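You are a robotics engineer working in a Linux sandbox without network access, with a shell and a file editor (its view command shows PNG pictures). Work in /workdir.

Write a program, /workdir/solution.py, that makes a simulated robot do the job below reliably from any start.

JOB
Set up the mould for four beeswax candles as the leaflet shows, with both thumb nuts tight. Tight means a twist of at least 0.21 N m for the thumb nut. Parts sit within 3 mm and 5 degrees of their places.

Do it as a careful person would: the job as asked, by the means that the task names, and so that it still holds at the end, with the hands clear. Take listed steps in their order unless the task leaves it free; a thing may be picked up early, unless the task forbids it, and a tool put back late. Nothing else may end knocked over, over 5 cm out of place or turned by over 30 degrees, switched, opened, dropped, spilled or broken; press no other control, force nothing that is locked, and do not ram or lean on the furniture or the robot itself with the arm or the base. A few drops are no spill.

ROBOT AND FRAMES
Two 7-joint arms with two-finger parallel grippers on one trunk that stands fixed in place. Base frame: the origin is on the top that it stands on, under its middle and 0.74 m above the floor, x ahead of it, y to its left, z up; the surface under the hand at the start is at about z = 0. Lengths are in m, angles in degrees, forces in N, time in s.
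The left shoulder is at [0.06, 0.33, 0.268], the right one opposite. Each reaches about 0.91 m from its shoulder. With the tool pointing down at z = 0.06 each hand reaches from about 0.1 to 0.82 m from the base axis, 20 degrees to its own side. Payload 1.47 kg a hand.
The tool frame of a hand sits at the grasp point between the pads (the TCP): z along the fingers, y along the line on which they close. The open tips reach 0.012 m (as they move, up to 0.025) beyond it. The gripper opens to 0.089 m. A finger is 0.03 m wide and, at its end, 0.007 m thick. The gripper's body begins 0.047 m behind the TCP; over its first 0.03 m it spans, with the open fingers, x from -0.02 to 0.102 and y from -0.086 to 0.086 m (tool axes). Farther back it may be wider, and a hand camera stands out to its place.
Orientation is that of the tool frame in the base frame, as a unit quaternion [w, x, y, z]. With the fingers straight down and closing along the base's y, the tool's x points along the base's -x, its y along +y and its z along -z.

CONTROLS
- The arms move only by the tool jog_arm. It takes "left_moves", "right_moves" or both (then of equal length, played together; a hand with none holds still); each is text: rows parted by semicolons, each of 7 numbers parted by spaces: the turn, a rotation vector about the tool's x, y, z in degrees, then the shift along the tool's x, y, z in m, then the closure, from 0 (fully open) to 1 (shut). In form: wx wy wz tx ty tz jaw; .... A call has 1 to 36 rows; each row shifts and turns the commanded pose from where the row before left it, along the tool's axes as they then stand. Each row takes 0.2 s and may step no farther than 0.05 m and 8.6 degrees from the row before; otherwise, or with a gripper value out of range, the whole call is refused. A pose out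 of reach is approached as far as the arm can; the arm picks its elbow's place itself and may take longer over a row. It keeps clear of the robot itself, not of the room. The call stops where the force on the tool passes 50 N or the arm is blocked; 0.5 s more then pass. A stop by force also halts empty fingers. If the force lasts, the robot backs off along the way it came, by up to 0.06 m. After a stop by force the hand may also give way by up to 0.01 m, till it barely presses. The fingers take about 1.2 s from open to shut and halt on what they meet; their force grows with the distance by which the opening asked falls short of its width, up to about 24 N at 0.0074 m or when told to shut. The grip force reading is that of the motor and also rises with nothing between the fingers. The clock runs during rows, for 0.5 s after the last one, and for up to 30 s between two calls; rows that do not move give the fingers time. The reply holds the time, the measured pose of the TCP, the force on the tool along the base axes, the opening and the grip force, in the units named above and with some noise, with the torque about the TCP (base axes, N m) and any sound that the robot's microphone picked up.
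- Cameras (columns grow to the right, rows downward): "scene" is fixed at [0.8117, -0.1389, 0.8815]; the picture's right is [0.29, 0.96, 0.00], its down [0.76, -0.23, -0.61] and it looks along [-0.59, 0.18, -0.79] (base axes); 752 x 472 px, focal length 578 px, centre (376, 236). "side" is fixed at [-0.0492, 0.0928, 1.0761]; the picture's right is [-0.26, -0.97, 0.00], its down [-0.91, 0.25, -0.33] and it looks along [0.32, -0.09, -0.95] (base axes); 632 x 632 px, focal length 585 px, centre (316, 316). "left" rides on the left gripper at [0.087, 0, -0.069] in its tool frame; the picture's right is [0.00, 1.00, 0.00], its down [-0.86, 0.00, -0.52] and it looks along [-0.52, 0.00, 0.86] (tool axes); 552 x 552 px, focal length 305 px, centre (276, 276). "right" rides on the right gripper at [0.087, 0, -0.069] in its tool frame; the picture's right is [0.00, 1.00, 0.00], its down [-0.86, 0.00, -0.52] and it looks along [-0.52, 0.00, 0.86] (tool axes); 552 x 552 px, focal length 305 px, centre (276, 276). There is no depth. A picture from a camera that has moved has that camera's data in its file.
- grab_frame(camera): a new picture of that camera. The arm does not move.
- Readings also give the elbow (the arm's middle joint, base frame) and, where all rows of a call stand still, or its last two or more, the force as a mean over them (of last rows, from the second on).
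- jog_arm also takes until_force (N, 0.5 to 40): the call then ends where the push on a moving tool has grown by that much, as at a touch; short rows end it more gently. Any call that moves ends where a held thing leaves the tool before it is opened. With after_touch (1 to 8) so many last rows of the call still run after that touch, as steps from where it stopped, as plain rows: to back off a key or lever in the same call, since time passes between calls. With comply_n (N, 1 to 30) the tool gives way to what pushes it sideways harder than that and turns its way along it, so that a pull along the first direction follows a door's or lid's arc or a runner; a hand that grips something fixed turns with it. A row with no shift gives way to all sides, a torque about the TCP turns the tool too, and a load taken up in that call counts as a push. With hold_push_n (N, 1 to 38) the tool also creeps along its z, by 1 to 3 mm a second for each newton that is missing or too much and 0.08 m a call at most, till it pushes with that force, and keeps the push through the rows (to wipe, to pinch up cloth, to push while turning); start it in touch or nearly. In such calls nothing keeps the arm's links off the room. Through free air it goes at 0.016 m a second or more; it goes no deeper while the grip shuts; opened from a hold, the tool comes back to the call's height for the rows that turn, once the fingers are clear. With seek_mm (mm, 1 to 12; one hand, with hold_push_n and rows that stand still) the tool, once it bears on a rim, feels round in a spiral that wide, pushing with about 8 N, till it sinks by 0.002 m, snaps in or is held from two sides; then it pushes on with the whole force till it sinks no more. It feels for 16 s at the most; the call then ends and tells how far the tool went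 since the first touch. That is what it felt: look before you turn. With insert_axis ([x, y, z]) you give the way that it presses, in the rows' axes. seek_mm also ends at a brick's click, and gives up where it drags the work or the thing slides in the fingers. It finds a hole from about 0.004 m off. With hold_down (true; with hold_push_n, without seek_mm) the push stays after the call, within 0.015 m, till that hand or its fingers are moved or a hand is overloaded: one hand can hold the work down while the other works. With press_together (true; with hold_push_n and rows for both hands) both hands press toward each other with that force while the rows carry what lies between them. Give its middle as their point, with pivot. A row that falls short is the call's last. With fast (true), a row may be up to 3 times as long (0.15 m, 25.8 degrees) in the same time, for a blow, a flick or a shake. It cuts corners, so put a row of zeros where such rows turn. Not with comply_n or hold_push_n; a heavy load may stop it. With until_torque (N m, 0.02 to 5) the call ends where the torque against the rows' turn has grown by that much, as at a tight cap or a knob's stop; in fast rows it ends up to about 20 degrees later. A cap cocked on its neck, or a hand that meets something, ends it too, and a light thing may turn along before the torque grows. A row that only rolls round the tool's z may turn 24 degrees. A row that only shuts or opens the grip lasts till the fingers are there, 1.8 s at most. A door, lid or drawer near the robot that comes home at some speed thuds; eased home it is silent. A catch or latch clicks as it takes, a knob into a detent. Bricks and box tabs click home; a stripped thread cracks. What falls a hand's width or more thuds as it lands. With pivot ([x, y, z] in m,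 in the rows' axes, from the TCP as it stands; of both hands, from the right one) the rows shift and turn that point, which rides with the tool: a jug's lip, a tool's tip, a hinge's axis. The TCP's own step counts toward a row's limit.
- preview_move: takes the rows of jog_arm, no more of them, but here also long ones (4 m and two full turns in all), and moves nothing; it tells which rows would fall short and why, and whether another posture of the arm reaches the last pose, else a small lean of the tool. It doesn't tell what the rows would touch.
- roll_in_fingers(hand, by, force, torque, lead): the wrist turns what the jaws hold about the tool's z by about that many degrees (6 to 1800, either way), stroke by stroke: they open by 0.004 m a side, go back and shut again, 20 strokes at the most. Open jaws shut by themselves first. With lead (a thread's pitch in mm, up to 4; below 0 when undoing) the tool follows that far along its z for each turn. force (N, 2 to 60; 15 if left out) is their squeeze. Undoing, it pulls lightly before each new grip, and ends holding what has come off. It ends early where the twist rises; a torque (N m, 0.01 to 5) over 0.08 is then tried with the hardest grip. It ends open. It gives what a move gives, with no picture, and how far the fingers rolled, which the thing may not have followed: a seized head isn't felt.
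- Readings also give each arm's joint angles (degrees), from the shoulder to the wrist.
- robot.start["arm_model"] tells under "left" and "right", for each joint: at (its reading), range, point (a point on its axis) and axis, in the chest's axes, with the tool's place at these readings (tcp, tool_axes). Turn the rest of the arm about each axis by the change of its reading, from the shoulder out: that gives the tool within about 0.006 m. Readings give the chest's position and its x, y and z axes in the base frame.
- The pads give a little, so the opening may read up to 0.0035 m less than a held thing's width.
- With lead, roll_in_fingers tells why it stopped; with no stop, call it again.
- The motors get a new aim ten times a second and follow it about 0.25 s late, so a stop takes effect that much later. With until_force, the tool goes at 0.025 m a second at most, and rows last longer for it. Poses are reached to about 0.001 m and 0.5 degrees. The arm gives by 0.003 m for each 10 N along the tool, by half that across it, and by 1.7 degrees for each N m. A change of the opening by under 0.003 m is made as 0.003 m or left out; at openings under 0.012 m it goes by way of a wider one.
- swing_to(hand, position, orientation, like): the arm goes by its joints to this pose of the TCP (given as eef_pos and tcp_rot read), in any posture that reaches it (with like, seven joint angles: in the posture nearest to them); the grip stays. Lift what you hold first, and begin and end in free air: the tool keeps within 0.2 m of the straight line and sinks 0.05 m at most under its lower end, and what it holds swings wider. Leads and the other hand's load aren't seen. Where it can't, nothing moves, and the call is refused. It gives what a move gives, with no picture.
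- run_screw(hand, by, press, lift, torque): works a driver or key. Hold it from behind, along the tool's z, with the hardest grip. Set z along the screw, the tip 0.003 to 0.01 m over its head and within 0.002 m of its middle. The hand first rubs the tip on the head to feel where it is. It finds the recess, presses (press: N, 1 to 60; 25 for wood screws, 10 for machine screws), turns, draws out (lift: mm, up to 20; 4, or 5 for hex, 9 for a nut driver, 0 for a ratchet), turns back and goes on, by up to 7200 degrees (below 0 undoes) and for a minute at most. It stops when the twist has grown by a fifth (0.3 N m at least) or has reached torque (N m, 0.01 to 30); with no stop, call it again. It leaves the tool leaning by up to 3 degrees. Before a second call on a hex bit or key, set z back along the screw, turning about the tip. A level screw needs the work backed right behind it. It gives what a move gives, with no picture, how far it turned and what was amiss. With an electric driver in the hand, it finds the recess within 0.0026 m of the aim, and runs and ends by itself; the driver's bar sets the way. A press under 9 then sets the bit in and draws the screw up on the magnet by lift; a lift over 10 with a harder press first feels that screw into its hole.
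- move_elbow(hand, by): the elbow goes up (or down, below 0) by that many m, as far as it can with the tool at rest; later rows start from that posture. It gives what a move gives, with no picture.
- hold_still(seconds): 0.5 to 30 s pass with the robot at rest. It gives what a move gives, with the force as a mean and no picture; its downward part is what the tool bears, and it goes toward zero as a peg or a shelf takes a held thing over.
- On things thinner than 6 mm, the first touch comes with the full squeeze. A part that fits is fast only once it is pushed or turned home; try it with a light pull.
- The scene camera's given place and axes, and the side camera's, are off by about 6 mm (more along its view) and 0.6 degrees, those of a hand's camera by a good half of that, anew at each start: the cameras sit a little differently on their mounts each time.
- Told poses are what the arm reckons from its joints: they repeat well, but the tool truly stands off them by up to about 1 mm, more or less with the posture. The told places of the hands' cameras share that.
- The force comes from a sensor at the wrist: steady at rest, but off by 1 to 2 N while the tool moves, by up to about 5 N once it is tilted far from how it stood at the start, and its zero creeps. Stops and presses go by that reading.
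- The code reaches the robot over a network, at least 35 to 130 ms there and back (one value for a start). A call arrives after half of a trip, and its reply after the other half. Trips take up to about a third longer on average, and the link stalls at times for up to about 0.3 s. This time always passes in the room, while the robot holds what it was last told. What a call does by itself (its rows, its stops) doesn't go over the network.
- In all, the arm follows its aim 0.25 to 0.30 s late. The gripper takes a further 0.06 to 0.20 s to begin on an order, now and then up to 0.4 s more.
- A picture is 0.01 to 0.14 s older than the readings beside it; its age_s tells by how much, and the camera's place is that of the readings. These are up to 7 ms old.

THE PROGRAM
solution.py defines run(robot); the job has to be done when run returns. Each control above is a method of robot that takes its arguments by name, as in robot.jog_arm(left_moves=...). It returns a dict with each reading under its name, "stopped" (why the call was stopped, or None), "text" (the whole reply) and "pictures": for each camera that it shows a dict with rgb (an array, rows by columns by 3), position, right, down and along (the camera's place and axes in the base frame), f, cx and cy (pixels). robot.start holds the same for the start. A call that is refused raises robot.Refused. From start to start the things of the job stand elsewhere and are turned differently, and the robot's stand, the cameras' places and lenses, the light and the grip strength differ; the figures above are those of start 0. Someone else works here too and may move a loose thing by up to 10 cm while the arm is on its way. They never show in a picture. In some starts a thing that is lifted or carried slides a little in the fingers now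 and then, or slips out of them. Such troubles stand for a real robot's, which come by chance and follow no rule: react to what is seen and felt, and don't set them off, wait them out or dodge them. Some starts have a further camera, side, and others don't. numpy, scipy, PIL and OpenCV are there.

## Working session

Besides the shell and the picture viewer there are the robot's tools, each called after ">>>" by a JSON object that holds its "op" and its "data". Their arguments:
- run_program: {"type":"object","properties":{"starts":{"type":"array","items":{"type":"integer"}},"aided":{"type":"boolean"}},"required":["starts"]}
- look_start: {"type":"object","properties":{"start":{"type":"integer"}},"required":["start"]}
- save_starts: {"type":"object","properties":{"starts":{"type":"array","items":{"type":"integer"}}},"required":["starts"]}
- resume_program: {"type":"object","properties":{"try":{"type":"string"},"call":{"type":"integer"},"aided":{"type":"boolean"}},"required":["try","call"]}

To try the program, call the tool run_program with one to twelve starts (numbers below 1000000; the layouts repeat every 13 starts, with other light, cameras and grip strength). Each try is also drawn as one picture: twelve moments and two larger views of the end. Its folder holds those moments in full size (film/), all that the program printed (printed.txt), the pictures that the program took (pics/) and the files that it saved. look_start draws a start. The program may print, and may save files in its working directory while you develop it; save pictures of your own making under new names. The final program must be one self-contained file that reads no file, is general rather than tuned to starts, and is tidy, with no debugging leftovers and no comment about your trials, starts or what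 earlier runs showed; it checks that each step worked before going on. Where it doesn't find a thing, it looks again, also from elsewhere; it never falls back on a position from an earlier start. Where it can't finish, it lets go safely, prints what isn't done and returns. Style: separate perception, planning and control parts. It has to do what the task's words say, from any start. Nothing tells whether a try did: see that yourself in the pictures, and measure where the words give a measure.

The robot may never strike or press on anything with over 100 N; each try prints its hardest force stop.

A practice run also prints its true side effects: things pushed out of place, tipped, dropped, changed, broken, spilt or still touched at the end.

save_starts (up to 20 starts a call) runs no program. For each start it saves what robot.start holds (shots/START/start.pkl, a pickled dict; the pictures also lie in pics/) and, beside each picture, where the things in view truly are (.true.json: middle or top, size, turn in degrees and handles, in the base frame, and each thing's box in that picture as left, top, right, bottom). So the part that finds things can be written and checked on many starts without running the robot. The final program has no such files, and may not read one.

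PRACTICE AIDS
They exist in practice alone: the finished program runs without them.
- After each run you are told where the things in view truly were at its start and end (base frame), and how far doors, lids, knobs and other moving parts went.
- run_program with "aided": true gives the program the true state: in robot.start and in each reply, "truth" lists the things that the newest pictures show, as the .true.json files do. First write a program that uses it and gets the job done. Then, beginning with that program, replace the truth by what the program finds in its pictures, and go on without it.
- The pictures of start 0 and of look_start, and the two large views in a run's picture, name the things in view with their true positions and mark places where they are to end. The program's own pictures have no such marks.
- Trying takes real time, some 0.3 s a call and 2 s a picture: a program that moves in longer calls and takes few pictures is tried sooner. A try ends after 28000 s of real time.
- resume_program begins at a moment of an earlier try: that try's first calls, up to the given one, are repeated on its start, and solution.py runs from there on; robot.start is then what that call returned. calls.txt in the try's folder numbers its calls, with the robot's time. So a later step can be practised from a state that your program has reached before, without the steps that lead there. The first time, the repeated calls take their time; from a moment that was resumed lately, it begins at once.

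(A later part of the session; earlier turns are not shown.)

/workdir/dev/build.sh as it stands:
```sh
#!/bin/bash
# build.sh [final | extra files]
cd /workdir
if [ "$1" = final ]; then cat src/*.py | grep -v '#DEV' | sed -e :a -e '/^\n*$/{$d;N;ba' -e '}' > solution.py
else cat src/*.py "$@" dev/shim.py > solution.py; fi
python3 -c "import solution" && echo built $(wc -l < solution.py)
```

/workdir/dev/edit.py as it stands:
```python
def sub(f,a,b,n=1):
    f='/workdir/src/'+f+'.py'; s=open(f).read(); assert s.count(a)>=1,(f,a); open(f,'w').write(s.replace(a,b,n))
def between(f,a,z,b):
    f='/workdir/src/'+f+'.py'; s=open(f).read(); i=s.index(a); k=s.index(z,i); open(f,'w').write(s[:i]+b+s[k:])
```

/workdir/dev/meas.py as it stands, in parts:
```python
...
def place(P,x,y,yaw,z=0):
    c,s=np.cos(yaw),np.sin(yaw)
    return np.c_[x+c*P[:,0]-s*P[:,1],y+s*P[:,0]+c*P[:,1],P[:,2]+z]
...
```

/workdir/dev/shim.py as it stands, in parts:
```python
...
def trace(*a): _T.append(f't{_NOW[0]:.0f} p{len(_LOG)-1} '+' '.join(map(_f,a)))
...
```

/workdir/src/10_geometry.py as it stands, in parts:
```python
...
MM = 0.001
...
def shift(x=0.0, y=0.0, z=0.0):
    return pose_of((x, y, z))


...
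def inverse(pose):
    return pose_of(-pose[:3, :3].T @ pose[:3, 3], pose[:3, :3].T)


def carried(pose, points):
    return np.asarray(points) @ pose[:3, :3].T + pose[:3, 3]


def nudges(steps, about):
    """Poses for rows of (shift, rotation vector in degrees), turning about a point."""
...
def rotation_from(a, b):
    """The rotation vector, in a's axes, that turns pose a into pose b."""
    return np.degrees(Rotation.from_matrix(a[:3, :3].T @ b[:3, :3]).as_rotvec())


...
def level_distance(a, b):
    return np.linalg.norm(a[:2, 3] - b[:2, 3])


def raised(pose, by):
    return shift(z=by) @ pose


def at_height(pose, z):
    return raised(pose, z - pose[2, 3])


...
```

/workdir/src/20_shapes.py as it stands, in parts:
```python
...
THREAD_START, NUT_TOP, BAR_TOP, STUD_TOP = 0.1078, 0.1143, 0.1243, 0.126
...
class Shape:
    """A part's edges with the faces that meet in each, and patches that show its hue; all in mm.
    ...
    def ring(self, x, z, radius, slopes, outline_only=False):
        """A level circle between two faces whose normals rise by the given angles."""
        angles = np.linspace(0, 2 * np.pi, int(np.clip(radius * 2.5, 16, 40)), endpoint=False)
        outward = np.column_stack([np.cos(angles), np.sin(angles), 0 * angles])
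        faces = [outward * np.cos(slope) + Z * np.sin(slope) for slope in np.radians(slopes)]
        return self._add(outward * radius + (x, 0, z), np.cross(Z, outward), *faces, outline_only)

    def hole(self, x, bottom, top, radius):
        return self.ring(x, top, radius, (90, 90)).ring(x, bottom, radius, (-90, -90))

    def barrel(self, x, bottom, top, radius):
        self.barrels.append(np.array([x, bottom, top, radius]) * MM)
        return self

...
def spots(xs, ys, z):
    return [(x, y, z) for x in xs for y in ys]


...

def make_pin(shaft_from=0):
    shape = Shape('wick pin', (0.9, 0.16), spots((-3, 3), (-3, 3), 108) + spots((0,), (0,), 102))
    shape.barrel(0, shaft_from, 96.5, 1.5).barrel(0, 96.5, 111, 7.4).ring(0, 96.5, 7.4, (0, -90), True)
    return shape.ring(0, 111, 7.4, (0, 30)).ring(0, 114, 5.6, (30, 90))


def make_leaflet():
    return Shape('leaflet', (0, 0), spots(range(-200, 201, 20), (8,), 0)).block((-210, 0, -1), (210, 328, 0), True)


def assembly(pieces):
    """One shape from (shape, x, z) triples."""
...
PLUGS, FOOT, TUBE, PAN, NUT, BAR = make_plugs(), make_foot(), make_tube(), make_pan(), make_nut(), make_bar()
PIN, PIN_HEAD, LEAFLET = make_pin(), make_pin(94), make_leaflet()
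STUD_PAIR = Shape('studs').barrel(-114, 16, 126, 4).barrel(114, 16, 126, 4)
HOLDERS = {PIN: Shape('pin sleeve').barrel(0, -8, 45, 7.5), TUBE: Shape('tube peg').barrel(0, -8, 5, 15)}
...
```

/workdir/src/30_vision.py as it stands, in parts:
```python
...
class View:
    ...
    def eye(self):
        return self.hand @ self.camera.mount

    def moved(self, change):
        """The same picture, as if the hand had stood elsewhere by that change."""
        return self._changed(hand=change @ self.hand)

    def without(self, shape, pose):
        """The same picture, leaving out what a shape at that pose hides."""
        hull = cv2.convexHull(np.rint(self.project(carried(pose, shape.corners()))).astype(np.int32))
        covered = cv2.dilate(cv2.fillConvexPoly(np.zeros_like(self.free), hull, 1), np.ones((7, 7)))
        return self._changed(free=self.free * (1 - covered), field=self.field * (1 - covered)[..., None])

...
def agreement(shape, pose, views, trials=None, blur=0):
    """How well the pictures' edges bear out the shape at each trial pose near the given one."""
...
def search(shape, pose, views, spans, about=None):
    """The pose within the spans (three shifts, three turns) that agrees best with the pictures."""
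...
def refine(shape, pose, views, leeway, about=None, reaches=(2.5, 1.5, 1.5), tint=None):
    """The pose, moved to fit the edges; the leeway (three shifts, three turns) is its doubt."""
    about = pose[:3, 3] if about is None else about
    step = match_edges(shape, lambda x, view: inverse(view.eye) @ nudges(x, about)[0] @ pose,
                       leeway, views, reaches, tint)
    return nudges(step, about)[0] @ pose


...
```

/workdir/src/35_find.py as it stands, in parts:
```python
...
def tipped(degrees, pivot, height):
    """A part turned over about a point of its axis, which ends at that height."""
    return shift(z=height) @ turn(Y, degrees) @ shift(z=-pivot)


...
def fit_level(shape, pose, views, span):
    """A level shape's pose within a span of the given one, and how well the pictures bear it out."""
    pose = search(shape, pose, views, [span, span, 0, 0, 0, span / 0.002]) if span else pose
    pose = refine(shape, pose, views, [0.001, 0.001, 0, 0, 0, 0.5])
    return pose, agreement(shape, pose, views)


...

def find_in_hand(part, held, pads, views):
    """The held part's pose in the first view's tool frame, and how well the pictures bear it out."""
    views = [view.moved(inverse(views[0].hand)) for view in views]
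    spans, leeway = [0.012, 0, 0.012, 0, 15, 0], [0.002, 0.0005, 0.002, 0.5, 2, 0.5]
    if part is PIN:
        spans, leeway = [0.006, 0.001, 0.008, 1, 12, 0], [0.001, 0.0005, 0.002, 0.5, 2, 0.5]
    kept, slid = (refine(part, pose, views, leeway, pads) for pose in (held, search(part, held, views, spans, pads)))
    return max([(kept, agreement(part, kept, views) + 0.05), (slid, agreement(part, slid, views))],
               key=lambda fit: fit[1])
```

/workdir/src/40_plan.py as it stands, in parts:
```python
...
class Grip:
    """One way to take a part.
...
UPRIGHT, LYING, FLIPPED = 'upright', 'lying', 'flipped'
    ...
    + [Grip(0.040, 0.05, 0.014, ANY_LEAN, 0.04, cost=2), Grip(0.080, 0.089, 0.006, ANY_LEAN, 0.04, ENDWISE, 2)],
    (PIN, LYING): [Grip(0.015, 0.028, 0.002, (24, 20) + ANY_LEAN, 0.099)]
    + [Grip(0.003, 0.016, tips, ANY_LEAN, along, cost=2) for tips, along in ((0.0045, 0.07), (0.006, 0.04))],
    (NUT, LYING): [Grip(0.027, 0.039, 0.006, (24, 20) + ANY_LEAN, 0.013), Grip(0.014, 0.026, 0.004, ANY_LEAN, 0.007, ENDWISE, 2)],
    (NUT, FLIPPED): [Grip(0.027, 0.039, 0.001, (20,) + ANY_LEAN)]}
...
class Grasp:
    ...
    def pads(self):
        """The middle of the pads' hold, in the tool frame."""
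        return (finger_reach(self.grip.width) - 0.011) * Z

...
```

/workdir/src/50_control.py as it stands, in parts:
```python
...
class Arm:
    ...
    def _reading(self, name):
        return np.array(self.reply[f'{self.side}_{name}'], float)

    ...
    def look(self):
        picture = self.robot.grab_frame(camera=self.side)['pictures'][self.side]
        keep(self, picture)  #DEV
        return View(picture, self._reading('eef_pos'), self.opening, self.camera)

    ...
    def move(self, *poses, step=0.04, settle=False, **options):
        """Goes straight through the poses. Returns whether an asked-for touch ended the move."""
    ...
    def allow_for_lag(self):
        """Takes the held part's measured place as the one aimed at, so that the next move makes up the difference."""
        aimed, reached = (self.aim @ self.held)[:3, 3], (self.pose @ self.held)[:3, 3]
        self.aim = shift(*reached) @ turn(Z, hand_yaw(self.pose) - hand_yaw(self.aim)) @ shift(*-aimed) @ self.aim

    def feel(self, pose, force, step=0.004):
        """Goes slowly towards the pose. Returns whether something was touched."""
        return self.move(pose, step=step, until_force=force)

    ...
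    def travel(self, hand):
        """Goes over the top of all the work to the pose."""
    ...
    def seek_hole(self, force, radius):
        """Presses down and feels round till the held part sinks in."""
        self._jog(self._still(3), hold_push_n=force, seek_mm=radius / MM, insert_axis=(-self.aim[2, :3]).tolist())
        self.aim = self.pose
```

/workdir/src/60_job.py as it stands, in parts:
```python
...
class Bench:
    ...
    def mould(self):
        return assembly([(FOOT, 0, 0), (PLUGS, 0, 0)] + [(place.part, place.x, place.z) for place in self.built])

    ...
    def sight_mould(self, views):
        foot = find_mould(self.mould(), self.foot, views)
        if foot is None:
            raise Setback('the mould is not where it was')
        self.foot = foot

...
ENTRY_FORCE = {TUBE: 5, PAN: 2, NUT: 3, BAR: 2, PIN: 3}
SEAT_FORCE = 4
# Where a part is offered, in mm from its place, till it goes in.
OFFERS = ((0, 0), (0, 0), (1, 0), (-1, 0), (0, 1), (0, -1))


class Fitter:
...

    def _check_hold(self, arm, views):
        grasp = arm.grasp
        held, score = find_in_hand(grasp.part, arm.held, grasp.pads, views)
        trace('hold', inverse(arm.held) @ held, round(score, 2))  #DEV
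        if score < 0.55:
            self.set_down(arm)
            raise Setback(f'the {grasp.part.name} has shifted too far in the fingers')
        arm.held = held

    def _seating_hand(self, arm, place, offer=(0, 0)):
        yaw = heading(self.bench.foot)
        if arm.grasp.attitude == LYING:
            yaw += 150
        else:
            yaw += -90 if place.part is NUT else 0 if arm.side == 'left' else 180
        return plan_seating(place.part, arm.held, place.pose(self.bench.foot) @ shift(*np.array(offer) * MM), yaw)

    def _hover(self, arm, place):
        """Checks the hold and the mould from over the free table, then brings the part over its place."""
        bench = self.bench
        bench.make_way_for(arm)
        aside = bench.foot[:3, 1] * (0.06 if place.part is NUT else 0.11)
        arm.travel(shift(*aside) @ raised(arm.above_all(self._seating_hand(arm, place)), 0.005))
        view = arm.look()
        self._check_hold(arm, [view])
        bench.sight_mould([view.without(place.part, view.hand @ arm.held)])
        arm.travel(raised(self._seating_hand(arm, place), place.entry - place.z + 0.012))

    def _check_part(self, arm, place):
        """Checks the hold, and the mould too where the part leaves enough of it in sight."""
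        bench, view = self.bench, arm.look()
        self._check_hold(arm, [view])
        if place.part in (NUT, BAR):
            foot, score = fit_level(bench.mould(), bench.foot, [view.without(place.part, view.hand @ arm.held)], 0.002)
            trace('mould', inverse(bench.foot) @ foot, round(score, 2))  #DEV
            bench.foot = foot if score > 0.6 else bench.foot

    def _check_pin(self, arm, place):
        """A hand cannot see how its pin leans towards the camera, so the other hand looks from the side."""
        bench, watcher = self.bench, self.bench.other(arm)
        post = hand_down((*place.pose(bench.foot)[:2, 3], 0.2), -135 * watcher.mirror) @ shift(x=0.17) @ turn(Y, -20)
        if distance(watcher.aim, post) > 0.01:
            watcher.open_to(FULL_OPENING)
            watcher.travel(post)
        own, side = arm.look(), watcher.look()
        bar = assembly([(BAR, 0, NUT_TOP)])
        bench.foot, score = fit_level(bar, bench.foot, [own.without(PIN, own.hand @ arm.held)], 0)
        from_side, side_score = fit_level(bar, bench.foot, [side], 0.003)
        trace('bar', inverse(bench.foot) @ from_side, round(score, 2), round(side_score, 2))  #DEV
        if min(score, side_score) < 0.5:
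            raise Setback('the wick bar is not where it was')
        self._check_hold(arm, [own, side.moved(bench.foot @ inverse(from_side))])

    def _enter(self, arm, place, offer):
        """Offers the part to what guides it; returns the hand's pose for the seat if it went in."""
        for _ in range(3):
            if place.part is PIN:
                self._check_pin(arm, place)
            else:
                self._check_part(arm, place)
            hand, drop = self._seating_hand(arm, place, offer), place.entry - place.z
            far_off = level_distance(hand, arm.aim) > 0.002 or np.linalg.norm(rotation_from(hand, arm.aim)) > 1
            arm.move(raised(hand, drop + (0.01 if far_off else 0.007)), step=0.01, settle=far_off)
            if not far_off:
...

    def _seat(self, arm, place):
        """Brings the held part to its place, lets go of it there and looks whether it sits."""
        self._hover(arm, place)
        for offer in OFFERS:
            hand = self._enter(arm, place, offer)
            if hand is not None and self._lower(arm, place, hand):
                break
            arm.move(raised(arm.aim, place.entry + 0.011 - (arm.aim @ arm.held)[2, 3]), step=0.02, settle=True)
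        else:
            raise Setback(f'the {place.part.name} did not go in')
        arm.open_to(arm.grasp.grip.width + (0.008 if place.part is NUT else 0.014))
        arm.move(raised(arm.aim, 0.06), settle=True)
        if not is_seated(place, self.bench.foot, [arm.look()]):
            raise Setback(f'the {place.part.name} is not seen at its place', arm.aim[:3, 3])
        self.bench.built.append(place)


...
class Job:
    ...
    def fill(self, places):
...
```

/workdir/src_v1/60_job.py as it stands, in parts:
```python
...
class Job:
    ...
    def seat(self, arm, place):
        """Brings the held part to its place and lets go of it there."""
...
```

```bash
cd /workdir && python3 - <<'E'
exec(open('/workdir/dev/edit.py').read())
between('20_shapes','def make_pin(shaft_from=0):','def make_leaflet','''def make_point(shape, top):
    """Adds a pin's point and its shaft up to that height."""
    shape.ring(0, 0, 0.4, (-22, -90), True).ring(0, 2, 1.2, (-10, -34), True).ring(0, 4, 2, (0, -22), True)
    return shape.barrel(0, 4, top, 1.9)


def make_pin_head():
    shape = Shape('wick pin', (0.9, 0.16), spots((-3, 3), (-3, 3), 108) + spots((0,), (0,), 102))
    shape.barrel(0, 96.5, 111, 7.4).ring(0, 96.5, 7.4, (0, -90), True)
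    return shape.ring(0, 111, 7.4, (0, 30)).ring(0, 114, 5.6, (30, 90))


''')
sub('20_shapes',"PIN, PIN_HEAD, LEAFLET = make_pin(), make_pin(94), make_leaflet()\n","""PIN_HEAD, PIN, PIN_POINT = make_pin_head(), make_point(make_pin_head(), 96.5), make_point(Shape('pin point'), 20)
PIN_HOLE, LEAFLET = Shape('pin hole').ring(0, 96.5, 2.5, (90, 90)), make_leaflet()
""")
E
grep -n "PIN_HEAD\|corners()" src/*.py | cut -c1-170; sed -n 60,160p src/35_find.py
```

```text
src/20_shapes.py:89:        corners = self.corners()
src/20_shapes.py:194:PIN_HEAD, PIN, PIN_POINT = make_pin_head(), make_point(make_pin_head(), 96.5), make_point(Shape('pin point'), 20)
src/30_vision.py:65:        hull = cv2.convexHull(np.rint(self.project(carried(pose, shape.corners()))).astype(np.int32))
src/35_find.py:73:        self.looks = PIN_HEAD if part is PIN and racked else part
src/35_find.py:183:    looks, seat = PIN_HEAD if place.part is PIN else place.part, place.pose(foot)
src/40_plan.py:198:    underside = carried(thing.pose, thing.part.corners())[:, 2].min()
src/40_plan.py:235:    body = carried(hand @ held, grasp.part.corners())
src/50_control.py:134:            points = np.vstack([points, carried(self.held, self.grasp.part.corners())])
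src/60_job.py:145:                underside = carried(guess.pose, part.corners())[:, 2].min()
    best = scores.max(0)
    rows, columns = np.nonzero(best == maximum_filter(best, 13))
    order = np.argsort(-best[rows, columns])[:count]
    return [shift(*(corner + MAP_PIXEL * np.array([column, row]))) @ turn(Z, yaws[scores[:, row, column].argmax()]) @ rest
            for row, column in zip(rows[order], columns[order])]


class Rest:
    """One way in which a part rests, the level at which it shows best, and the scores that prove it."""

    def __init__(self, part, pose, level, yaws=(0,), edges=0.6, hue=0.6, racked=False):
        self.part, self.pose, self.level, self.yaws = part, pose, level, yaws
        self.edges, self.hue, self.racked = edges, hue, racked
        self.looks = PIN_HEAD if part is PIN and racked else part


def tipped(degrees, pivot, height):
    """A part turned over about a point of its axis, which ends at that height."""
    return shift(z=height) @ turn(Y, degrees) @ shift(z=-pivot)


RACKED = (Rest(TUBE, shift(z=BOARD_TOP), 0.088, racked=True),
          Rest(PIN, shift(z=BOARD_TOP), 0.120, edges=0.2, hue=0.4, racked=True),
          Rest(PAN, shift(z=RAIL_TOP), 0.020, np.arange(0, 180, 1.5), edges=0.7, racked=True),
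          Rest(BAR, shift(z=RAIL_TOP), 0.026, np.arange(0, 180, 1.0), edges=0.85, racked=True),
          Rest(NUT, shift(z=BOARD_TOP), 0.022, racked=True))
ON_RIM = Rest(NUT, tipped(90, 0.009, 0.013), 0.013, np.arange(0, 360, 30), edges=0.52, hue=0.5)
ASTRAY = (Rest(TUBE, np.eye(4), 0.080, edges=0.75),
          Rest(TUBE, tipped(90, 0.04, 0.02), 0.020, np.arange(0, 180, 6), edges=0.68),
          Rest(PIN, tipped(86, 0.104, 0.0074), 0.006, np.arange(0, 360, 3), hue=0.4),
          Rest(PAN, np.eye(4), 0.004, np.arange(0, 180, 1.5), hue=0.5),
          Rest(BAR, np.eye(4), 0.010, np.arange(0, 180, 1.0), edges=0.8),
          Rest(NUT, np.eye(4), 0.014, edges=0.8, hue=0.5),
          Rest(NUT, tipped(180, 0.014, 0), 0.011, edges=0.65, hue=0.5),
          ON_RIM)


class Thing:
    """A loose part, fitted to the pictures within a span and a tilt of a first guess."""

    def __init__(self, rest, pose, views, span, tilt=0.0):
        self.rest, self.part = rest, rest.part
        about, free = carried(pose, self.part.patches.mean(0) if self.part.hue else self.part.middle), not rest.racked
        turns = max(1.5, np.diff(rest.yaws)[0] / 2) if len(rest.yaws) > 1 else 0
        spans = [span, span, span * free, tilt * free, tilt * free, max(turns, 0.4 * tilt * free)]
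        pose = search(rest.looks, pose, views, spans, about) if span else pose
        leeway = [0.002, 0.002, 0.002 * free, 2 * free, 2 * free, min(turns, 3)]
        self.pose = refine(rest.looks, pose, views, leeway, about)
        scores = sorted(agreement(rest.looks, self.pose, [view]) for view in views)
        self.edges = np.mean(scores[-2:])
        self.hue = np.mean(sorted(hue_shown(rest.looks, self.pose, [view]) for view in views)[-2:])

    @property
    def certainty(self):
        """1 or more where the pictures prove the part."""
        return self.edges / self.rest.edges * min(1, self.hue / self.rest.hue) ** 2

    @property
    def middle(self):
        return carried(self.pose, self.part.middle)


def find_things(rests, views, middle, span, supports=(0,), count=6):
    """Loose parts within a span of the middle, on supports of these heights; the most certain first."""
    things = []
    for rest in rests:
        long = rest.part in (PAN, BAR)
        for support in supports:
            for pose in candidates(rest.looks, raised(rest.pose, support), rest.level + support, rest.yaws,
                                   views, middle, span, 1 if long else count):
                things.append(Thing(rest, pose, views, 0.002 if rest.racked else 0.007, 8 if long else 15))
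    distinct = []
    for thing in sorted(things, key=lambda thing: -thing.certainty):
        if not any(other.part is thing.part and np.linalg.norm(other.middle - thing.middle) < 0.02 for other in distinct):
            distinct.append(thing)
    return distinct


def find_near(part, views, middle, support):
    """All that may be such a part close to the middle. A nut on its rim has no level outline to go by."""
    rests = [rest for rest in ASTRAY if rest.part is part]
    things = find_things(rests, views, middle, (0.025, 0.025), (support, support + 0.008), 1)
    if part is NUT:
        spot = shift(*max(things, key=lambda thing: thing.hue * thing.edges).middle[:2], max(0, support - 0.004))
        things += [Thing(ON_RIM, spot @ turn(Z, yaw) @ ON_RIM.pose, views, 0.011, 8) for yaw in ON_RIM.yaws]
    return things


def find_bare_foot(views, middle, span):
    """The bare foot, with its x axis towards the robot's right, or None."""
    for pose in candidates(PLUGS, np.eye(4), 0.022, np.arange(-180, 0, 2), views, middle, span, 3):
        if min(hue_shown(PLUGS, pose, views), hue_shown(FOOT, pose, views)) > 0.4:
            return pose
    return None


def find_leaflet(views):
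    """The leaflet that leans in front of the robot, or None."""
    pose, = candidates(LEAFLET, turn(X, 54), 0, np.arange(-120, -60, 1.0), views, (0.5, 0), (0.12, 0.3), 1)
    return pose if hue_shown(LEAFLET, pose, views) > 0.5 else None
```

```bash
cd /workdir && python3 - <<'E'
exec(open('/workdir/dev/edit.py').read())
s=open('/workdir/src/35_find.py').read()
i=s.index('def find_in_hand(')
s=s[:i]+'''def find_in_hand(part, held, pads, view):
    """The held part's pose in the tool frame, and how well the picture bears it out.

    One picture hardly tells how far off a pin is, so that may only have slid along itself and turned in the pads.
    """
    views, about, still = [view.moved(inverse(view.hand @ held))], carried(inverse(held), pads), np.eye(4)
    spans, leeway = [0.012, 0, 0.012, 0, 15, 0], [0.002, 0.0005, 0.002, 0.5, 2, 0.5]
    if part is PIN:
        spans, leeway = [0, 0.001, 0.008, 1, 12, 0], [0, 0.0005, 0.002, 0.5, 2, 0]
    fits = []
    for pose, favour in ((still, 0.05), (search(part, still, views, spans, about), 0)):
        pose = refine(part, pose, views, leeway, about)
        if part is PIN:
            pose = refine(part, leaned_to_point(pose, views), views, leeway, about, (1.5, 1.5))
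        fits.append((held @ pose, agreement(part, pose, views) + favour))
    return max(fits, key=lambda fit: fit[1])


def leaned_to_point(pose, views):
    """The pin's pose, turned about its head till its point lies where the pictures show it."""
    steps = np.array([[0, aside, 0, 0, lean, 0] for lean in np.arange(-8, 8.01, 0.1) for aside in (-0.0004, 0, 0.0004)])
    trials = nudges(steps, carried(pose, PIN_HEAD.middle)) @ pose
    return trials[np.argmax(agreement(PIN_POINT, pose, views, trials) - 0.01 * np.abs(steps[:, 4]))]
'''
open('/workdir/src/35_find.py','w').write(s)
sub('60_job','''    def _check_hold(self, arm, views):
        grasp = arm.grasp
        held, score = find_in_hand(grasp.part, arm.held, grasp.pads, views)''','''    def _check_hold(self, arm, view):
        grasp = arm.grasp
        held, score = find_in_hand(grasp.part, arm.held, grasp.pads, view)''')
between('60_job','        view = arm.look()\n        self._check_hold(arm, [view])\n        bench.sight_mould','    def _seat(self','''        view = arm.look()
        self._check_hold(arm, view)
        bench.sight_mould([view.without(place.part, view.hand @ arm.held)])
        arm.travel(raised(self._seating_hand(arm, place), place.entry - place.z + LOOKING_GAP[place.part]))

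    def _check_part(self, arm, place):
        """Checks the hold, and what guides the part too where that leaves enough of it in sight."""
        bench, view = self.bench, arm.look()
        self._check_hold(arm, view.without(PIN_HOLE, place.pose(bench.foot)) if place.part is PIN else view)
        if place.part in (NUT, BAR, PIN):
            guide = assembly([(BAR, 0, NUT_TOP)]) if place.part is PIN else bench.mould()
            foot, score = fit_level(guide, bench.foot, [view.without(place.part, view.hand @ arm.held)], 0.002)
            trace('mould', inverse(bench.foot) @ foot, round(score, 2))  #DEV
            bench.foot = foot if score > 0.6 else bench.foot

    def _line_up(self, arm, place, offer):
        """Brings the part square over its place, just short of what guides it; returns the hand's pose for the seat."""
        drop = place.entry - place.z
        for _ in range(3):
            self._check_part(arm, place)
            hand = self._seating_hand(arm, place, offer)
            if level_distance(hand, arm.aim) < 0.002 and np.linalg.norm(rotation_from(hand, arm.aim)) < 1:
                break
            arm.move(raised(hand, drop + LOOKING_GAP[place.part]), step=0.01, settle=True)
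        arm.move(raised(hand, drop + 0.007), step=0.01)
        arm.allow_for_lag()
        arm.move(raised(hand, drop + 0.003))
        trace('lined up', inverse(hand @ arm.held) @ arm.pose @ arm.held)  #DEV
        return hand

    def _enter(self, arm, place, offer):
        """Offers the part to what guides it; returns the hand's pose for the seat if it went in."""
        hand, drop = self._line_up(arm, place, offer), place.entry - place.z
        blocked = arm.feel(raised(hand, drop - 0.006), ENTRY_FORCE[place.part], 0.002)
        trace('entry', blocked, inverse(hand @ arm.held) @ arm.pose @ arm.held @ shift(z=-drop))  #DEV
        if blocked and place.part is NUT:
            arm.seek_hole(6, 0.003)
            hand = at_height(arm.aim, hand[2, 3])
        if arm.aim[2, 3] < hand[2, 3] + drop - 0.004:
            return hand
        if place.part is PIN:
            arm.held = held_at_height(arm.pose, arm.held, arm.camera, place.entry)
        return None

    def _lower(self, arm, place, hand):
        """Lowers the part that has entered; returns whether it came down to its seat, or near enough to slide home."""
        for _ in range(3):
            touched = arm.feel(raised(hand, -0.003), SEAT_FORCE, 0.005)
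            short = (arm.pose @ arm.held)[2, 3] - place.z
            trace('down', touched, round(short / MM, 1), arm._reading('contact_force'))  #DEV
            if short < (0.008 if place.part in (NUT, PIN) else 0.002):
                return True
        return place.part is PIN and short < 0.018

''')
sub('60_job',"place.entry + 0.011 - (arm.aim @ arm.held)[2, 3]), step=0.02, settle=True)","place.entry + LOOKING_GAP[place.part] - (arm.aim @ arm.held)[2, 3]), step=0.02, settle=True)")
sub('60_job',"SEAT_FORCE = 4\n","SEAT_FORCE = 4\n# How far over its guide a part is looked at. A pin's point has to show well apart from its hole.\nLOOKING_GAP = {TUBE: 0.011, PAN: 0.011, NUT: 0.011, BAR: 0.011, PIN: 0.03}\n")
s=open('/workdir/src/35_find.py').read()
s+='''

def held_at_height(hand, held, camera, height):
    """The held pin's pose, moved along the camera's line of sight till its point is at the height that was felt."""
    sight = carried(held, PIN_HEAD.middle) - camera.mount[:3, 3]
    return shift(*sight * (height - (hand @ held)[2, 3]) / (hand[2, :3] @ sight)) @ held
'''
open('/workdir/src/35_find.py','w').write(s)
E
grep -n "_check_pin\|find_in_hand" src/*.py; grep -n "def nudges" -A10 src/10_geometry.py
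cat > dev/f.py <<'E'
E
dev/build.sh dev/state.py
```

```text
src/35_find.py:199:def find_in_hand(part, held, pads, view):
src/60_job.py:262:        held, score = find_in_hand(grasp.part, arm.held, grasp.pads, view)
39:def nudges(steps, about):
40-    """Poses for rows of (shift, rotation vector in degrees), turning about a point."""
41-    steps = np.atleast_2d(steps)
42-    poses = np.tile(np.eye(4), (len(steps), 1, 1))
43-    poses[:, :3, :3] = Rotation.from_rotvec(np.radians(steps[:, 3:6])).as_matrix()
44-    poses[:, :3, 3] = steps[:, :3] + about - poses[:, :3, :3] @ about
45-    return poses
46-
47-
48-def unit(vectors):
49-    return vectors / np.maximum(np.linalg.norm(vectors, axis=-1, keepdims=True), 1e-12)
built 1794
```

>>> {"op": "resume_program", "data": {"try": "035_start1", "call": 491}}

```text
start 1: the program ran to its end; ended at 823 s after 94 calls; force stops 0; side effects: none; picture: runs/037_start1/film.png
truly, at the start (base frame, m): mould foot middle [0.228, 0.031, 0.063], turned -93.0 degrees; mould tube middle [0.21, -0.184, 0.048], turned -95.0 degrees; wick pin middle [0.361, -0.172, 0.065], turned -95.0 degrees; mould tube middle [0.202, -0.284, 0.048], turned -95.0 degrees; wick pin middle [0.357, -0.222, 0.065], turned -95.0 degrees; mould tube middle [0.289, -0.191, 0.048], turned -95.0 degrees; wick pin middle [0.352, -0.271, 0.065], turned -95.0 degrees; mould tube middle [0.281, -0.29, 0.048], turned -95.0 degrees; wick pin middle [0.349, -0.321, 0.065], turned -95.0 degrees; pouring pan middle [0.338, 0.341, 0.025], turned -83.0 degrees; wick bar middle [0.267, 0.331, 0.021], turned -83.0 degrees; thumb nut middle [0.201, 0.373, 0.015], turned -83.0 degrees; thumb nut middle [0.214, 0.274, 0.015], turned -83.0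 degrees; mould leaflet middle [0.579, 0.012, 0.133], turned -82.0 degrees; mould tube board middle [0.27, -0.239, 0.027], turned -95.0 degrees; mould pan board middle [0.279, 0.333, 0.008], turned -83.0 degrees
truly, at the end (base frame, m): mould foot middle [0.228, 0.031, 0.063], turned -93.0 degrees; mould tube middle [0.226, 0.007, 0.056], turned 129.0 degrees; wick pin middle [0.223, -0.042, 0.085], turned -102.0 degrees; mould tube middle [0.223, -0.04, 0.056], turned 155.0 degrees; wick pin middle [0.225, 0.006, 0.085], turned -102.0 degrees; mould tube middle [0.231, 0.104, 0.056], turned 141.0 degrees; wick pin middle [0.229, 0.054, 0.085], turned -102.0 degrees; mould tube middle [0.229, 0.055, 0.056], turned 162.0 degrees; wick pin middle [0.231, 0.102, 0.085], turned -102.0 degrees; pouring pan middle [0.227, 0.032, 0.104], turned -93.0 degrees; wick bar middle [0.227, 0.03, 0.119], turned -93.0 degrees; thumb nut middle [0.221, -0.083, 0.107], turned -120.0 degrees; thumb nut middle [0.234, 0.145, 0.107], turned -101.0 degrees; yellow t-shirt middle [0.287, -0.485, 0.033], its own corners (two of the hem, then the upper outer ends) [[0.29, -0.551, 0.002], [0.292, -0.495, 0.001], [0.385, -0.457, 0.001], [0.209, -0.543, 0.006]], the middle of its top edge [0.293, -0.403, 0.002], 20% lying open; mould pan board middle [0.279, 0.333, 0.008], turned -83.0 degrees; mould tube board middle [0.271, -0.24, 0.027], turned -95.0 degrees
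The mould is set up.
end t 822.9
```

```bash
cd /workdir && grep -v " see \|plan\|CK" runs/037_start1/trace.txt | cut -c1-100; python3 - <<'E'
import pickle
E
```

```text
t699 p1 took wick pin right <360.8 -172.8 124.8|-126.9 127.3 -0.2> 14.8 28.0
t702 p2 hold <0.6 0.1 -0.4|0.3 -0.4 -0.0> 0.82
t702 p2 mould <0.7 0.7 0.0|0.0 0.0 0.1> 0.88
t705 p3 hold <-0.0 -0.1 -0.1|0.0 0.0 0.0> 1.2
t705 p3 mould <0.4 -0.4 0.0|0.0 0.0 0.0> 0.96
t707 p3 lined up <-0.1 -0.3 100.3|-0.0 0.1 0.1>
t709 p3 entry False <-0.5 -0.5 -6.2|-0.0 0.1 0.1>
t714 p3 down True 4 [-0.8 -1.4  0.8]
t716 p4 seated wick pin <0.3 0.1 -0.4|0.0 0.0 -0.0> 0.91 0.79
t727 p6 took wick pin right <356.9 -222.4 125.0|-127.2 127.2 0.2> 14.8 28.1
t732 p7 hold <1.2 0.1 -0.3|0.4 -0.7 -0.0> 0.78
t732 p7 mould <-0.6 0.2 0.0|0.0 0.0 -0.1> 0.85
t736 p8 hold <-0.2 0.1 -0.1|0.0 0.1 0.0> 1.12
t736 p8 mould <0.5 0.2 0.0|0.0 0.0 0.1> 0.91
t738 p8 lined up <-0.3 -0.6 99.7|-0.1 0.1 -0.1>
t741 p8 entry False <-0.4 0.1 -5.2|-0.2 0.2 -0.1>
t745 p8 down True 4 [-0.8 -1.2  1.2]
t748 p9 seated wick pin <0.4 -0.1 -0.6|0.0 0.0 -0.0> 0.87 0.89
t759 p11 took wick pin right <353.0 -273.3 125.7|127.3 -127.3 0.0> 14.8 27.7
t764 p12 hold <1.2 0.9 -0.9|0.8 -0.7 0.0> 0.73
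t764 p12 mould <0.0 -0.2 0.0|0.0 0.0 -0.3> 0.82
t766 p13 hold <-0.1 -0.6 -0.0|-0.3 0.0 -0.0> 1.16
t766 p13 mould <0.7 0.0 0.0|0.0 0.0 0.2> 0.83
t769 p13 miss [1.2 0.3 0.2] [ 0.1  0.  -0. ]
t769 p13 lined up <0.4 -1.1 99.7|0.1 -0.0 -0.0>
t770 p13 entry False <-0.5 1.3 -5.8|0.1 0.1 -0.0>
t775 p13 down True 3 [-0.7 -1.1  0. ]
t778 p14 seated wick pin <-0.2 0.2 0.2|0.0 0.0 0.0> 0.84 0.87
t789 p16 took wick pin right <349.2 -323.1 125.7|-127.2 127.0 0.2> 14.8 27.9
t796 p17 hold <1.4 0.2 -0.1|0.5 -0.8 -0.0> 0.77
t796 p17 mould <-1.0 -0.8 0.0|0.0 0.0 -0.2> 0.82
t800 p18 hold <0.2 0.1 0.1|0.0 -0.1 -0.0> 1.13
t800 p18 mould <1.4 0.1 0.0|0.0 0.0 0.0> 0.85
t802 p18 lined up <0.3 0.7 99.4|0.1 0.0 0.1>
t804 p18 entry False <0.3 0.1 -6.2|0.1 0.0 0.1>
t808 p18 down True 3.5 [-0.9 -1.4  0.4]
t811 p19 seated wick pin <-0.4 0.6 0.5|0.0 0.0 0.0> 0.81 0.83
t818 p21 mould <-1.2 0.1 0.0|0.0 0.0 -0.1> 0.78
t818 p21 seated wick pin <1.1 -0.5 -0.1|0.0 0.0 0.0> 0.81 0.89
t818 p21 seated wick pin <0.9 -0.6 -0.3|0.0 0.0 0.0> 0.85 0.81
t818 p21 seated wick pin <0.1 0.1 -0.5|0.0 0.0 0.0> 0.81 0.82
t818 p21 seated wick pin <-0.2 -0.2 -0.5|0.0 0.0 0.0> 0.79 0.87
```

```bash
cd /workdir && cat > dev/f.py <<'E'
FAULTS={('pin',0):0.55}
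def experiment(j,robot):
    try: j.fill(j.pins[:1])
    except Unfinished as u: trace('UNFINISHED',u)
E
dev/build.sh dev/state.py dev/f.py
```

```text
built 1798
```

>>> {"op": "resume_program", "data": {"try": "035_start1", "call": 491}}

```text
start 1: the program ran to its end; ended at 1034 s after 155 calls; force stops 0; side effects: none; picture: runs/038_start1/film.png
truly, at the start (base frame, m): mould foot middle [0.228, 0.031, 0.063], turned -93.0 degrees; mould tube middle [0.21, -0.184, 0.048], turned -95.0 degrees; wick pin middle [0.361, -0.172, 0.065], turned -95.0 degrees; mould tube middle [0.202, -0.284, 0.048], turned -95.0 degrees; wick pin middle [0.357, -0.222, 0.065], turned -95.0 degrees; mould tube middle [0.289, -0.191, 0.048], turned -95.0 degrees; wick pin middle [0.352, -0.271, 0.065], turned -95.0 degrees; mould tube middle [0.281, -0.29, 0.048], turned -95.0 degrees; wick pin middle [0.349, -0.321, 0.065], turned -95.0 degrees; pouring pan middle [0.338, 0.341, 0.025], turned -83.0 degrees; wick bar middle [0.267, 0.331, 0.021], turned -83.0 degrees; thumb nut middle [0.201, 0.373, 0.015], turned -83.0 degrees; thumb nut middle [0.214, 0.274, 0.015], turned -83.0 degrees; mould leaflet middle [0.579, 0.012, 0.133], turned -82.0 degrees; mould tube board middle [0.27, -0.239, 0.027], turned -95.0 degrees; mould pan board middle [0.279, 0.333, 0.008], turned -83.0 degrees
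truly, at the end (base frame, m): mould foot middle [0.228, 0.031, 0.063], turned -93.0 degrees; mould tube middle [0.226, 0.007, 0.056], turned 129.0 degrees; wick pin middle [0.224, -0.042, 0.085], turned 10.0 degrees; mould tube middle [0.223, -0.041, 0.056], turned 155.0 degrees; wick pin middle [0.357, -0.222, 0.065], turned -95.0 degrees; mould tube middle [0.231, 0.104, 0.056], turned 141.0 degrees; wick pin middle [0.352, -0.271, 0.065], turned -95.0 degrees; mould tube middle [0.229, 0.055, 0.056], turned 162.0 degrees; wick pin middle [0.348, -0.322, 0.065], turned -95.0 degrees; pouring pan middle [0.227, 0.032, 0.104], turned -93.0 degrees; wick bar middle [0.228, 0.031, 0.119], turned -93.0 degrees; thumb nut middle [0.221, -0.083, 0.107], turned -120.0 degrees; thumb nut middle [0.234, 0.145, 0.107], turned -101.0 degrees; yellow t-shirt middle [0.287, -0.485, 0.033], its own corners (two of the hem, then the upper outer ends) [[0.29, -0.551, 0.002], [0.292, -0.495, 0.001], [0.385, -0.457, 0.001], [0.209, -0.543, 0.006]], the middle of its top edge [0.293, -0.403, 0.002], 20% lying open; mould tube board middle [0.27, -0.239, 0.027], turned -95.0 degrees; mould leaflet middle [0.579, 0.012, 0.133], turned -82.0 degrees
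Setback: the wick pin slipped out of the fingers (injected).
Setback: the right arm was stopped: stopped in row 1 (right hand): the held thing left the tool; the commanded pose is now the measured one.
Setback: the fingers missed the wick pin.
Setback: the wick pin slipped out of the fingers.
end t 1033.5
```

```bash
cd /workdir && cut -c1-190 runs/038_start1/trace.txt
```

```text
t0 p-1 CK 0 8
t0 p-1 plan  pin:uprR[ 360 -172   65]t0e1.00h1.0 [right 0.015 0.092 0 90 0 False]
t694 p0 see <0.3 -0.4 0.0|0.0 0.0 0.0> 0.84 0.71 0.84
t697 p1 see <0.4 -0.2 0.0|0.0 0.0 0.0> 0.83 0.53 0.96
t699 p1 took wick pin right <360.7 -172.6 125.2|127.5 -127.1 -0.2> 14.8 28.1
t703 p1 SOUND heard thud
t703 p1 INJECTED pin <333.1 -44.1 287.2|-125.4 129.0 0.1>
t703 p1 SETBACK the wick pin slipped out of the fingers (injected)
t705 p1 SOUND heard thud
t710 p3 mould <0.8 0.6 0.0|0.0 0.0 -0.1> 0.8
t710 p3 seated wick pin <-0.5 -0.1 0.3|0.0 0.0 0.0> 0.06 0
t710 p3 CK 1 8
t720 p6 search wick pin [ 0.34 -0.05]  pin:lyi[319 -28   5]t86e0.86h0.9  pin:uprR[344  -6  65]t0e0.29h0.4
t750 p9 closer  pin:lyi[319 -28   5]t87e0.85h0.9  pin:lyi[324 -42   4]t87e0.61h0.0
t750 p9 plan  pin:lyi[319 -28   5]t87e0.85h0.9 [right 0.003 0.006 0.04 180 0 False]
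t761 p10 see <-0.1 -0.5 -0.6|-0.0 -0.7 -1.3> 1.13 0.59 1.13
t764 p11 see <0.7 -0.2 0.2|0.0 -0.1 0.1> 1.03 0.68 0.98
t766 p11 STOP right <326.8 -45.2 30.1|-146.2 101.5 4.8> stopped in row 1 (right hand): the held thing left the tool; the commanded pose is now the measured one
t766 p11 SETBACK the right arm was stopped: stopped in row 1 (right hand): the held thing left the tool; the commanded pose is now the measured one
t775 p13 mould <-0.0 0.4 0.0|0.0 0.0 -0.1> 0.83
t775 p13 seated wick pin <-0.2 -0.4 0.1|0.0 0.0 0.0> 0.03 0
t775 p13 CK 2 8
t785 p16 closer  pin:lyi[339  -7  -3]t77e0.26h0.0  pin:lyi[337 -68   6]t86e0.26h0.0
t800 p19 search wick pin [ 0.31 -0.04]  pin:lyi[324 -27   6]t86e0.84h0.8  pin:uprR[310  28  65]t0e0.27h0.4
t829 p22 closer  pin:lyi[324 -26   5]t87e0.91h0.9  pin:lyi[339 -11  10]t78e0.26h0.0
t829 p22 plan  pin:lyi[324 -26   5]t87e0.91h0.9 [left 0.015 0.002 0.099 0 -30 False]
t843 p23 see <-3.5 0.1 0.4|0.2 1.2 -1.5> 0.87 0.94 0.87
t846 p24 see <0.6 -0.1 0.5|0.4 1.8 -1.8> 0.9 0.95 0.92
t848 p24 took wick pin left <316.6 -0.0 33.7|-90.3 -123.1 -25.4> 4.1 25.2
t850 p24 SETBACK the fingers missed the wick pin
t859 p26 mould <-0.7 -0.5 0.0|0.0 0.0 0.3> 0.84
t859 p26 seated wick pin <-0.2 -0.5 -0.3|0.0 0.0 0.0> 0.09 0
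t859 p26 CK 3 8
t872 p29 closer  pin:lyi[336 -58 -11]t72e0.29h0.0
t887 p32 search wick pin [ 0.33 -0.01]  pin:uprR[318  36  65]t0e0.30h0.5  pin:lyi[324 -25   6]t86e0.86h0.9
t917 p35 closer  pin:lyi[324 -23   5]t86e0.85h0.9  pin:uprR[322  42  65]t0e0.12h0.0
t917 p35 plan  pin:lyi[324 -23   5]t86e0.85h0.9 [right 0.015 0.002 0.099 180 24 False]
t930 p36 see <6.2 0.2 0.5|0.2 -2.2 -4.7> 1.2 0.75 1.2
t934 p37 see <-0.9 0.1 -1.2|0.2 -0.1 0.6> 1.15 0.45 1.12
t936 p37 took wick pin right <315.7 4.9 31.5|-128.3 93.7 34.2> 12.8 28.0
t937 p37 STOP right <315.1 4.5 95.3|-128.5 93.8 33.9> stopped in row 3 (right hand): the held thing left the tool; the commanded pose is now the measured one
t937 p37 SETBACK the wick pin slipped out of the fingers
t945 p39 mould <0.7 0.5 0.0|0.0 0.0 -0.3> 0.83
t945 p39 seated wick pin <-0.1 -0.6 -0.2|0.0 0.0 -0.0> 0.03 0
t945 p39 CK 4 8
t959 p42 search wick pin [0.32 0.01]  pin:lyi[356 -19   5]t84e0.86h0.9  pin:uprR[248  88  65]t0e0.17h0.4
t990 p45 closer  pin:lyi[356 -21   5]t86e0.93h0.9  pin:lyi[355 -36   4]t87e0.63h0.0
t990 p45 plan  pin:lyi[356 -21   5]t86e0.93h0.9 [left 0.015 0.002 0.099 0 24 True]
t1004 p46 see <-0.4 -0.1 1.0|-0.2 0.2 1.1> 0.93 0.9 0.93
t1007 p47 see <0.1 -0.2 -0.0|-0.1 -0.1 0.4> 0.97 0.92 1
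t1009 p47 took wick pin left <361.4 31.0 31.0|122.3 110.4 -22.3> 14.8 27.8
t1010 p47 DETOUR <380.0 200.0 300.0|133.5 120.7 -0.0>
t1012 p47 DETOUR <380.0 200.0 300.0|-85.8 158.3 0.0>
t1018 p48 hold <-3.7 0.3 1.2|0.0 2.1 0.0> 1.13
t1018 p48 mould <-0.2 -1.4 0.0|0.0 0.0 0.4> 0.92
t1020 p49 hold <0.1 0.3 -0.0|0.1 -0.1 -0.0> 0.95
t1020 p49 mould <-0.2 0.1 0.0|0.0 0.0 -0.5> 1.22
t1023 p49 lined up <0.5 -0.3 100.1|-0.0 -0.1 0.0>
t1024 p49 entry False <0.3 -0.8 -5.8|-0.1 -0.0 0.1>
t1029 p49 down True 11.8 [0.1 0.  1.4]
t1030 p49 down True 11.8 [ 0.1 -0.1  1.3]
t1031 p49 down True 11.9 [0.2 0.1 1.3]
t1034 p50 seated wick pin <0.7 0.2 0.8|0.0 0.0 -0.0> 0.71 0.93
```

View /workdir/runs/038_start1/film.png

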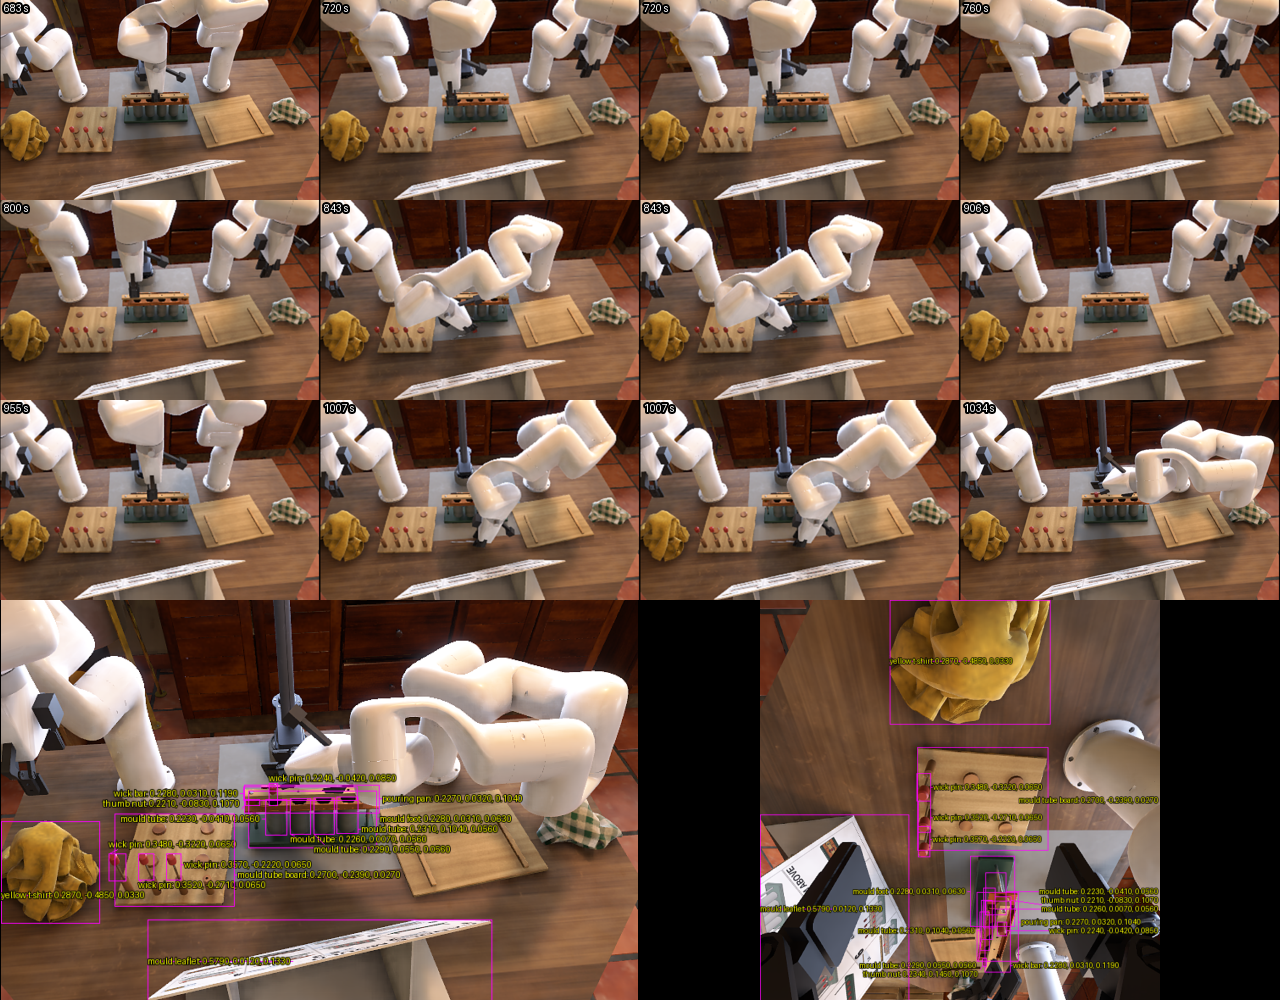

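```bash
cd /workdir && python3 - <<'E'
exec(open('/workdir/dev/edit.py').read())
between('40_plan',"    (PIN, LYING): [","    (NUT, LYING)","""    (PIN, LYING): [Grip(0.015, 0.028, 0.002, leans, along, yaws) for leans, along, yaws in (
        ((24, 20), 0.099, (0,)), ((-24, -35), 0.099, (180,)), ((0, 12, -12), 0.105, (0, 180)),
        ((-24, -35), 0.112, (0,)), ((24,), 0.112, (180,)))]
    + [Grip(0.004, 0.016, tips, (0,), along, cost=2) for tips, along in ((0.003, 0.07), (0.0045, 0.045))],
""")
sub('35_find',"tipped(86, 0.104, 0.0074)","tipped(86, 0.057, 0.0045)")
E
sed -n 1,66p src/35_find.py; grep -n "def finger_reach" -A5 src/*.py
```

```text
# ======================================================================================
# Perception: finding the parts
# ======================================================================================
MAP_PIXEL = 1.25 * MM


def likeness(tones, hue):
    misses = (tones[..., 0] - tones[..., 1] - hue[0]) ** 2 + (tones[..., 1] - tones[..., 2] - hue[1]) ** 2
    return np.exp(-(misses / 0.24 ** 2) ** 1.5)


def hue_shown(shape, pose, views):
    """The share of the shape's patches that have its hue in the pictures."""
    if shape.hue is None:
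        return 1.0
    shares = []
    for view in views:
        pixels = view.project(carried(pose, shape.patches))
        shares.extend(likeness(sample(view.tones, pixels[None])[0], shape.hue)[view.shows(pixels)])
    return np.mean(shares) if shares else 0.0


def level_map(views, corner, size, level, hue):
    """Edges and likeness to a hue on a level plane, as all the pictures show it together."""
    grid = np.stack(np.meshgrid(np.arange(size[0]), np.arange(size[1]), [0]), -1)[:, :, 0] * MAP_PIXEL
    total, count = np.zeros((size[1], size[0], 3), np.float32), 0
    for view in views:
        pixels = view.project(grid + (*corner, level))
        tones, shown = sample(view.tones, pixels), cv2.erode(sample(view.free, pixels), np.ones((5, 5)))
        tinted = likeness(tones, hue) if hue else 0 * shown
        total += np.dstack([edge_field(tones, 0.03), tinted]) * shown[..., None]
        count += shown
    return cv2.GaussianBlur(total / np.maximum(count, min(len(views), 1.3))[..., None], (0, 0), 0.8)


def level_template(shape, pose, level):
    points, tangents, _ = shape.edges(carried(inverse(pose), 5 * Z))
    points, tangents = carried(pose, points), tangents @ pose[:3, :3].T
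    flat = (np.abs(points[:, 2] - level) < 0.005) & (np.abs(tangents[:, 2]) < 0.5)
    points, (tx, ty, _) = points[flat], tangents[flat].T
    half = int(np.linalg.norm(points[:, :2], axis=1).max() / MAP_PIXEL) + 3
    template = np.zeros((2 * half + 1, 2 * half + 1, 3), np.float32)
    columns, rows = (np.rint(points[:, :2] / MAP_PIXEL).astype(int) + half).T
    np.add.at(template, (rows, columns), np.column_stack([ty * ty - tx * tx, -2 * tx * ty, 0 * tx]) / len(tx))
    if shape.hue:
        columns, rows = (np.rint(carried(pose, shape.patches)[:, :2] / MAP_PIXEL).astype(int) + half).T
        np.add.at(template, (rows, columns, 2), 0.5 / len(rows))
    return template


def candidates(shape, rest, level, yaws, views, middle, span, count):
    """Likely poses of a shape that rests in the given way, within a span of the middle."""
    size = np.rint(2 * np.array(span) / MAP_PIXEL).astype(int)
    corner = np.array(middle[:2]) - span
    templates = [level_template(shape, turn(Z, yaw) @ rest, level) for yaw in yaws]
    margin = len(templates[0]) // 2
    plane = level_map(views, corner - margin * MAP_PIXEL, size + 2 * margin, level, shape.hue)
    scores = np.array([cv2.matchTemplate(plane, template, cv2.TM_CCORR) for template in templates])
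    best = scores.max(0)
    rows, columns = np.nonzero(best == maximum_filter(best, 13))
    order = np.argsort(-best[rows, columns])[:count]
    return [shift(*(corner + MAP_PIXEL * np.array([column, row]))) @ turn(Z, yaws[scores[:, row, column].argmax()]) @ rest
            for row, column in zip(rows[order], columns[order])]


src/10_geometry.py:94:def finger_reach(opening):
src/10_geometry.py-95-    """How far the finger tips reach beyond the TCP."""
src/10_geometry.py-96-    return np.sqrt(0.055 ** 2 - (opening / 2 - 0.009) ** 2) - 0.030
src/10_geometry.py-97-
```

```bash
cd /workdir && dev/build.sh && df -h /workdir | tail -1
```

```text
built 1794
/dev/vda        252G  3.4G   78G   5% /
```

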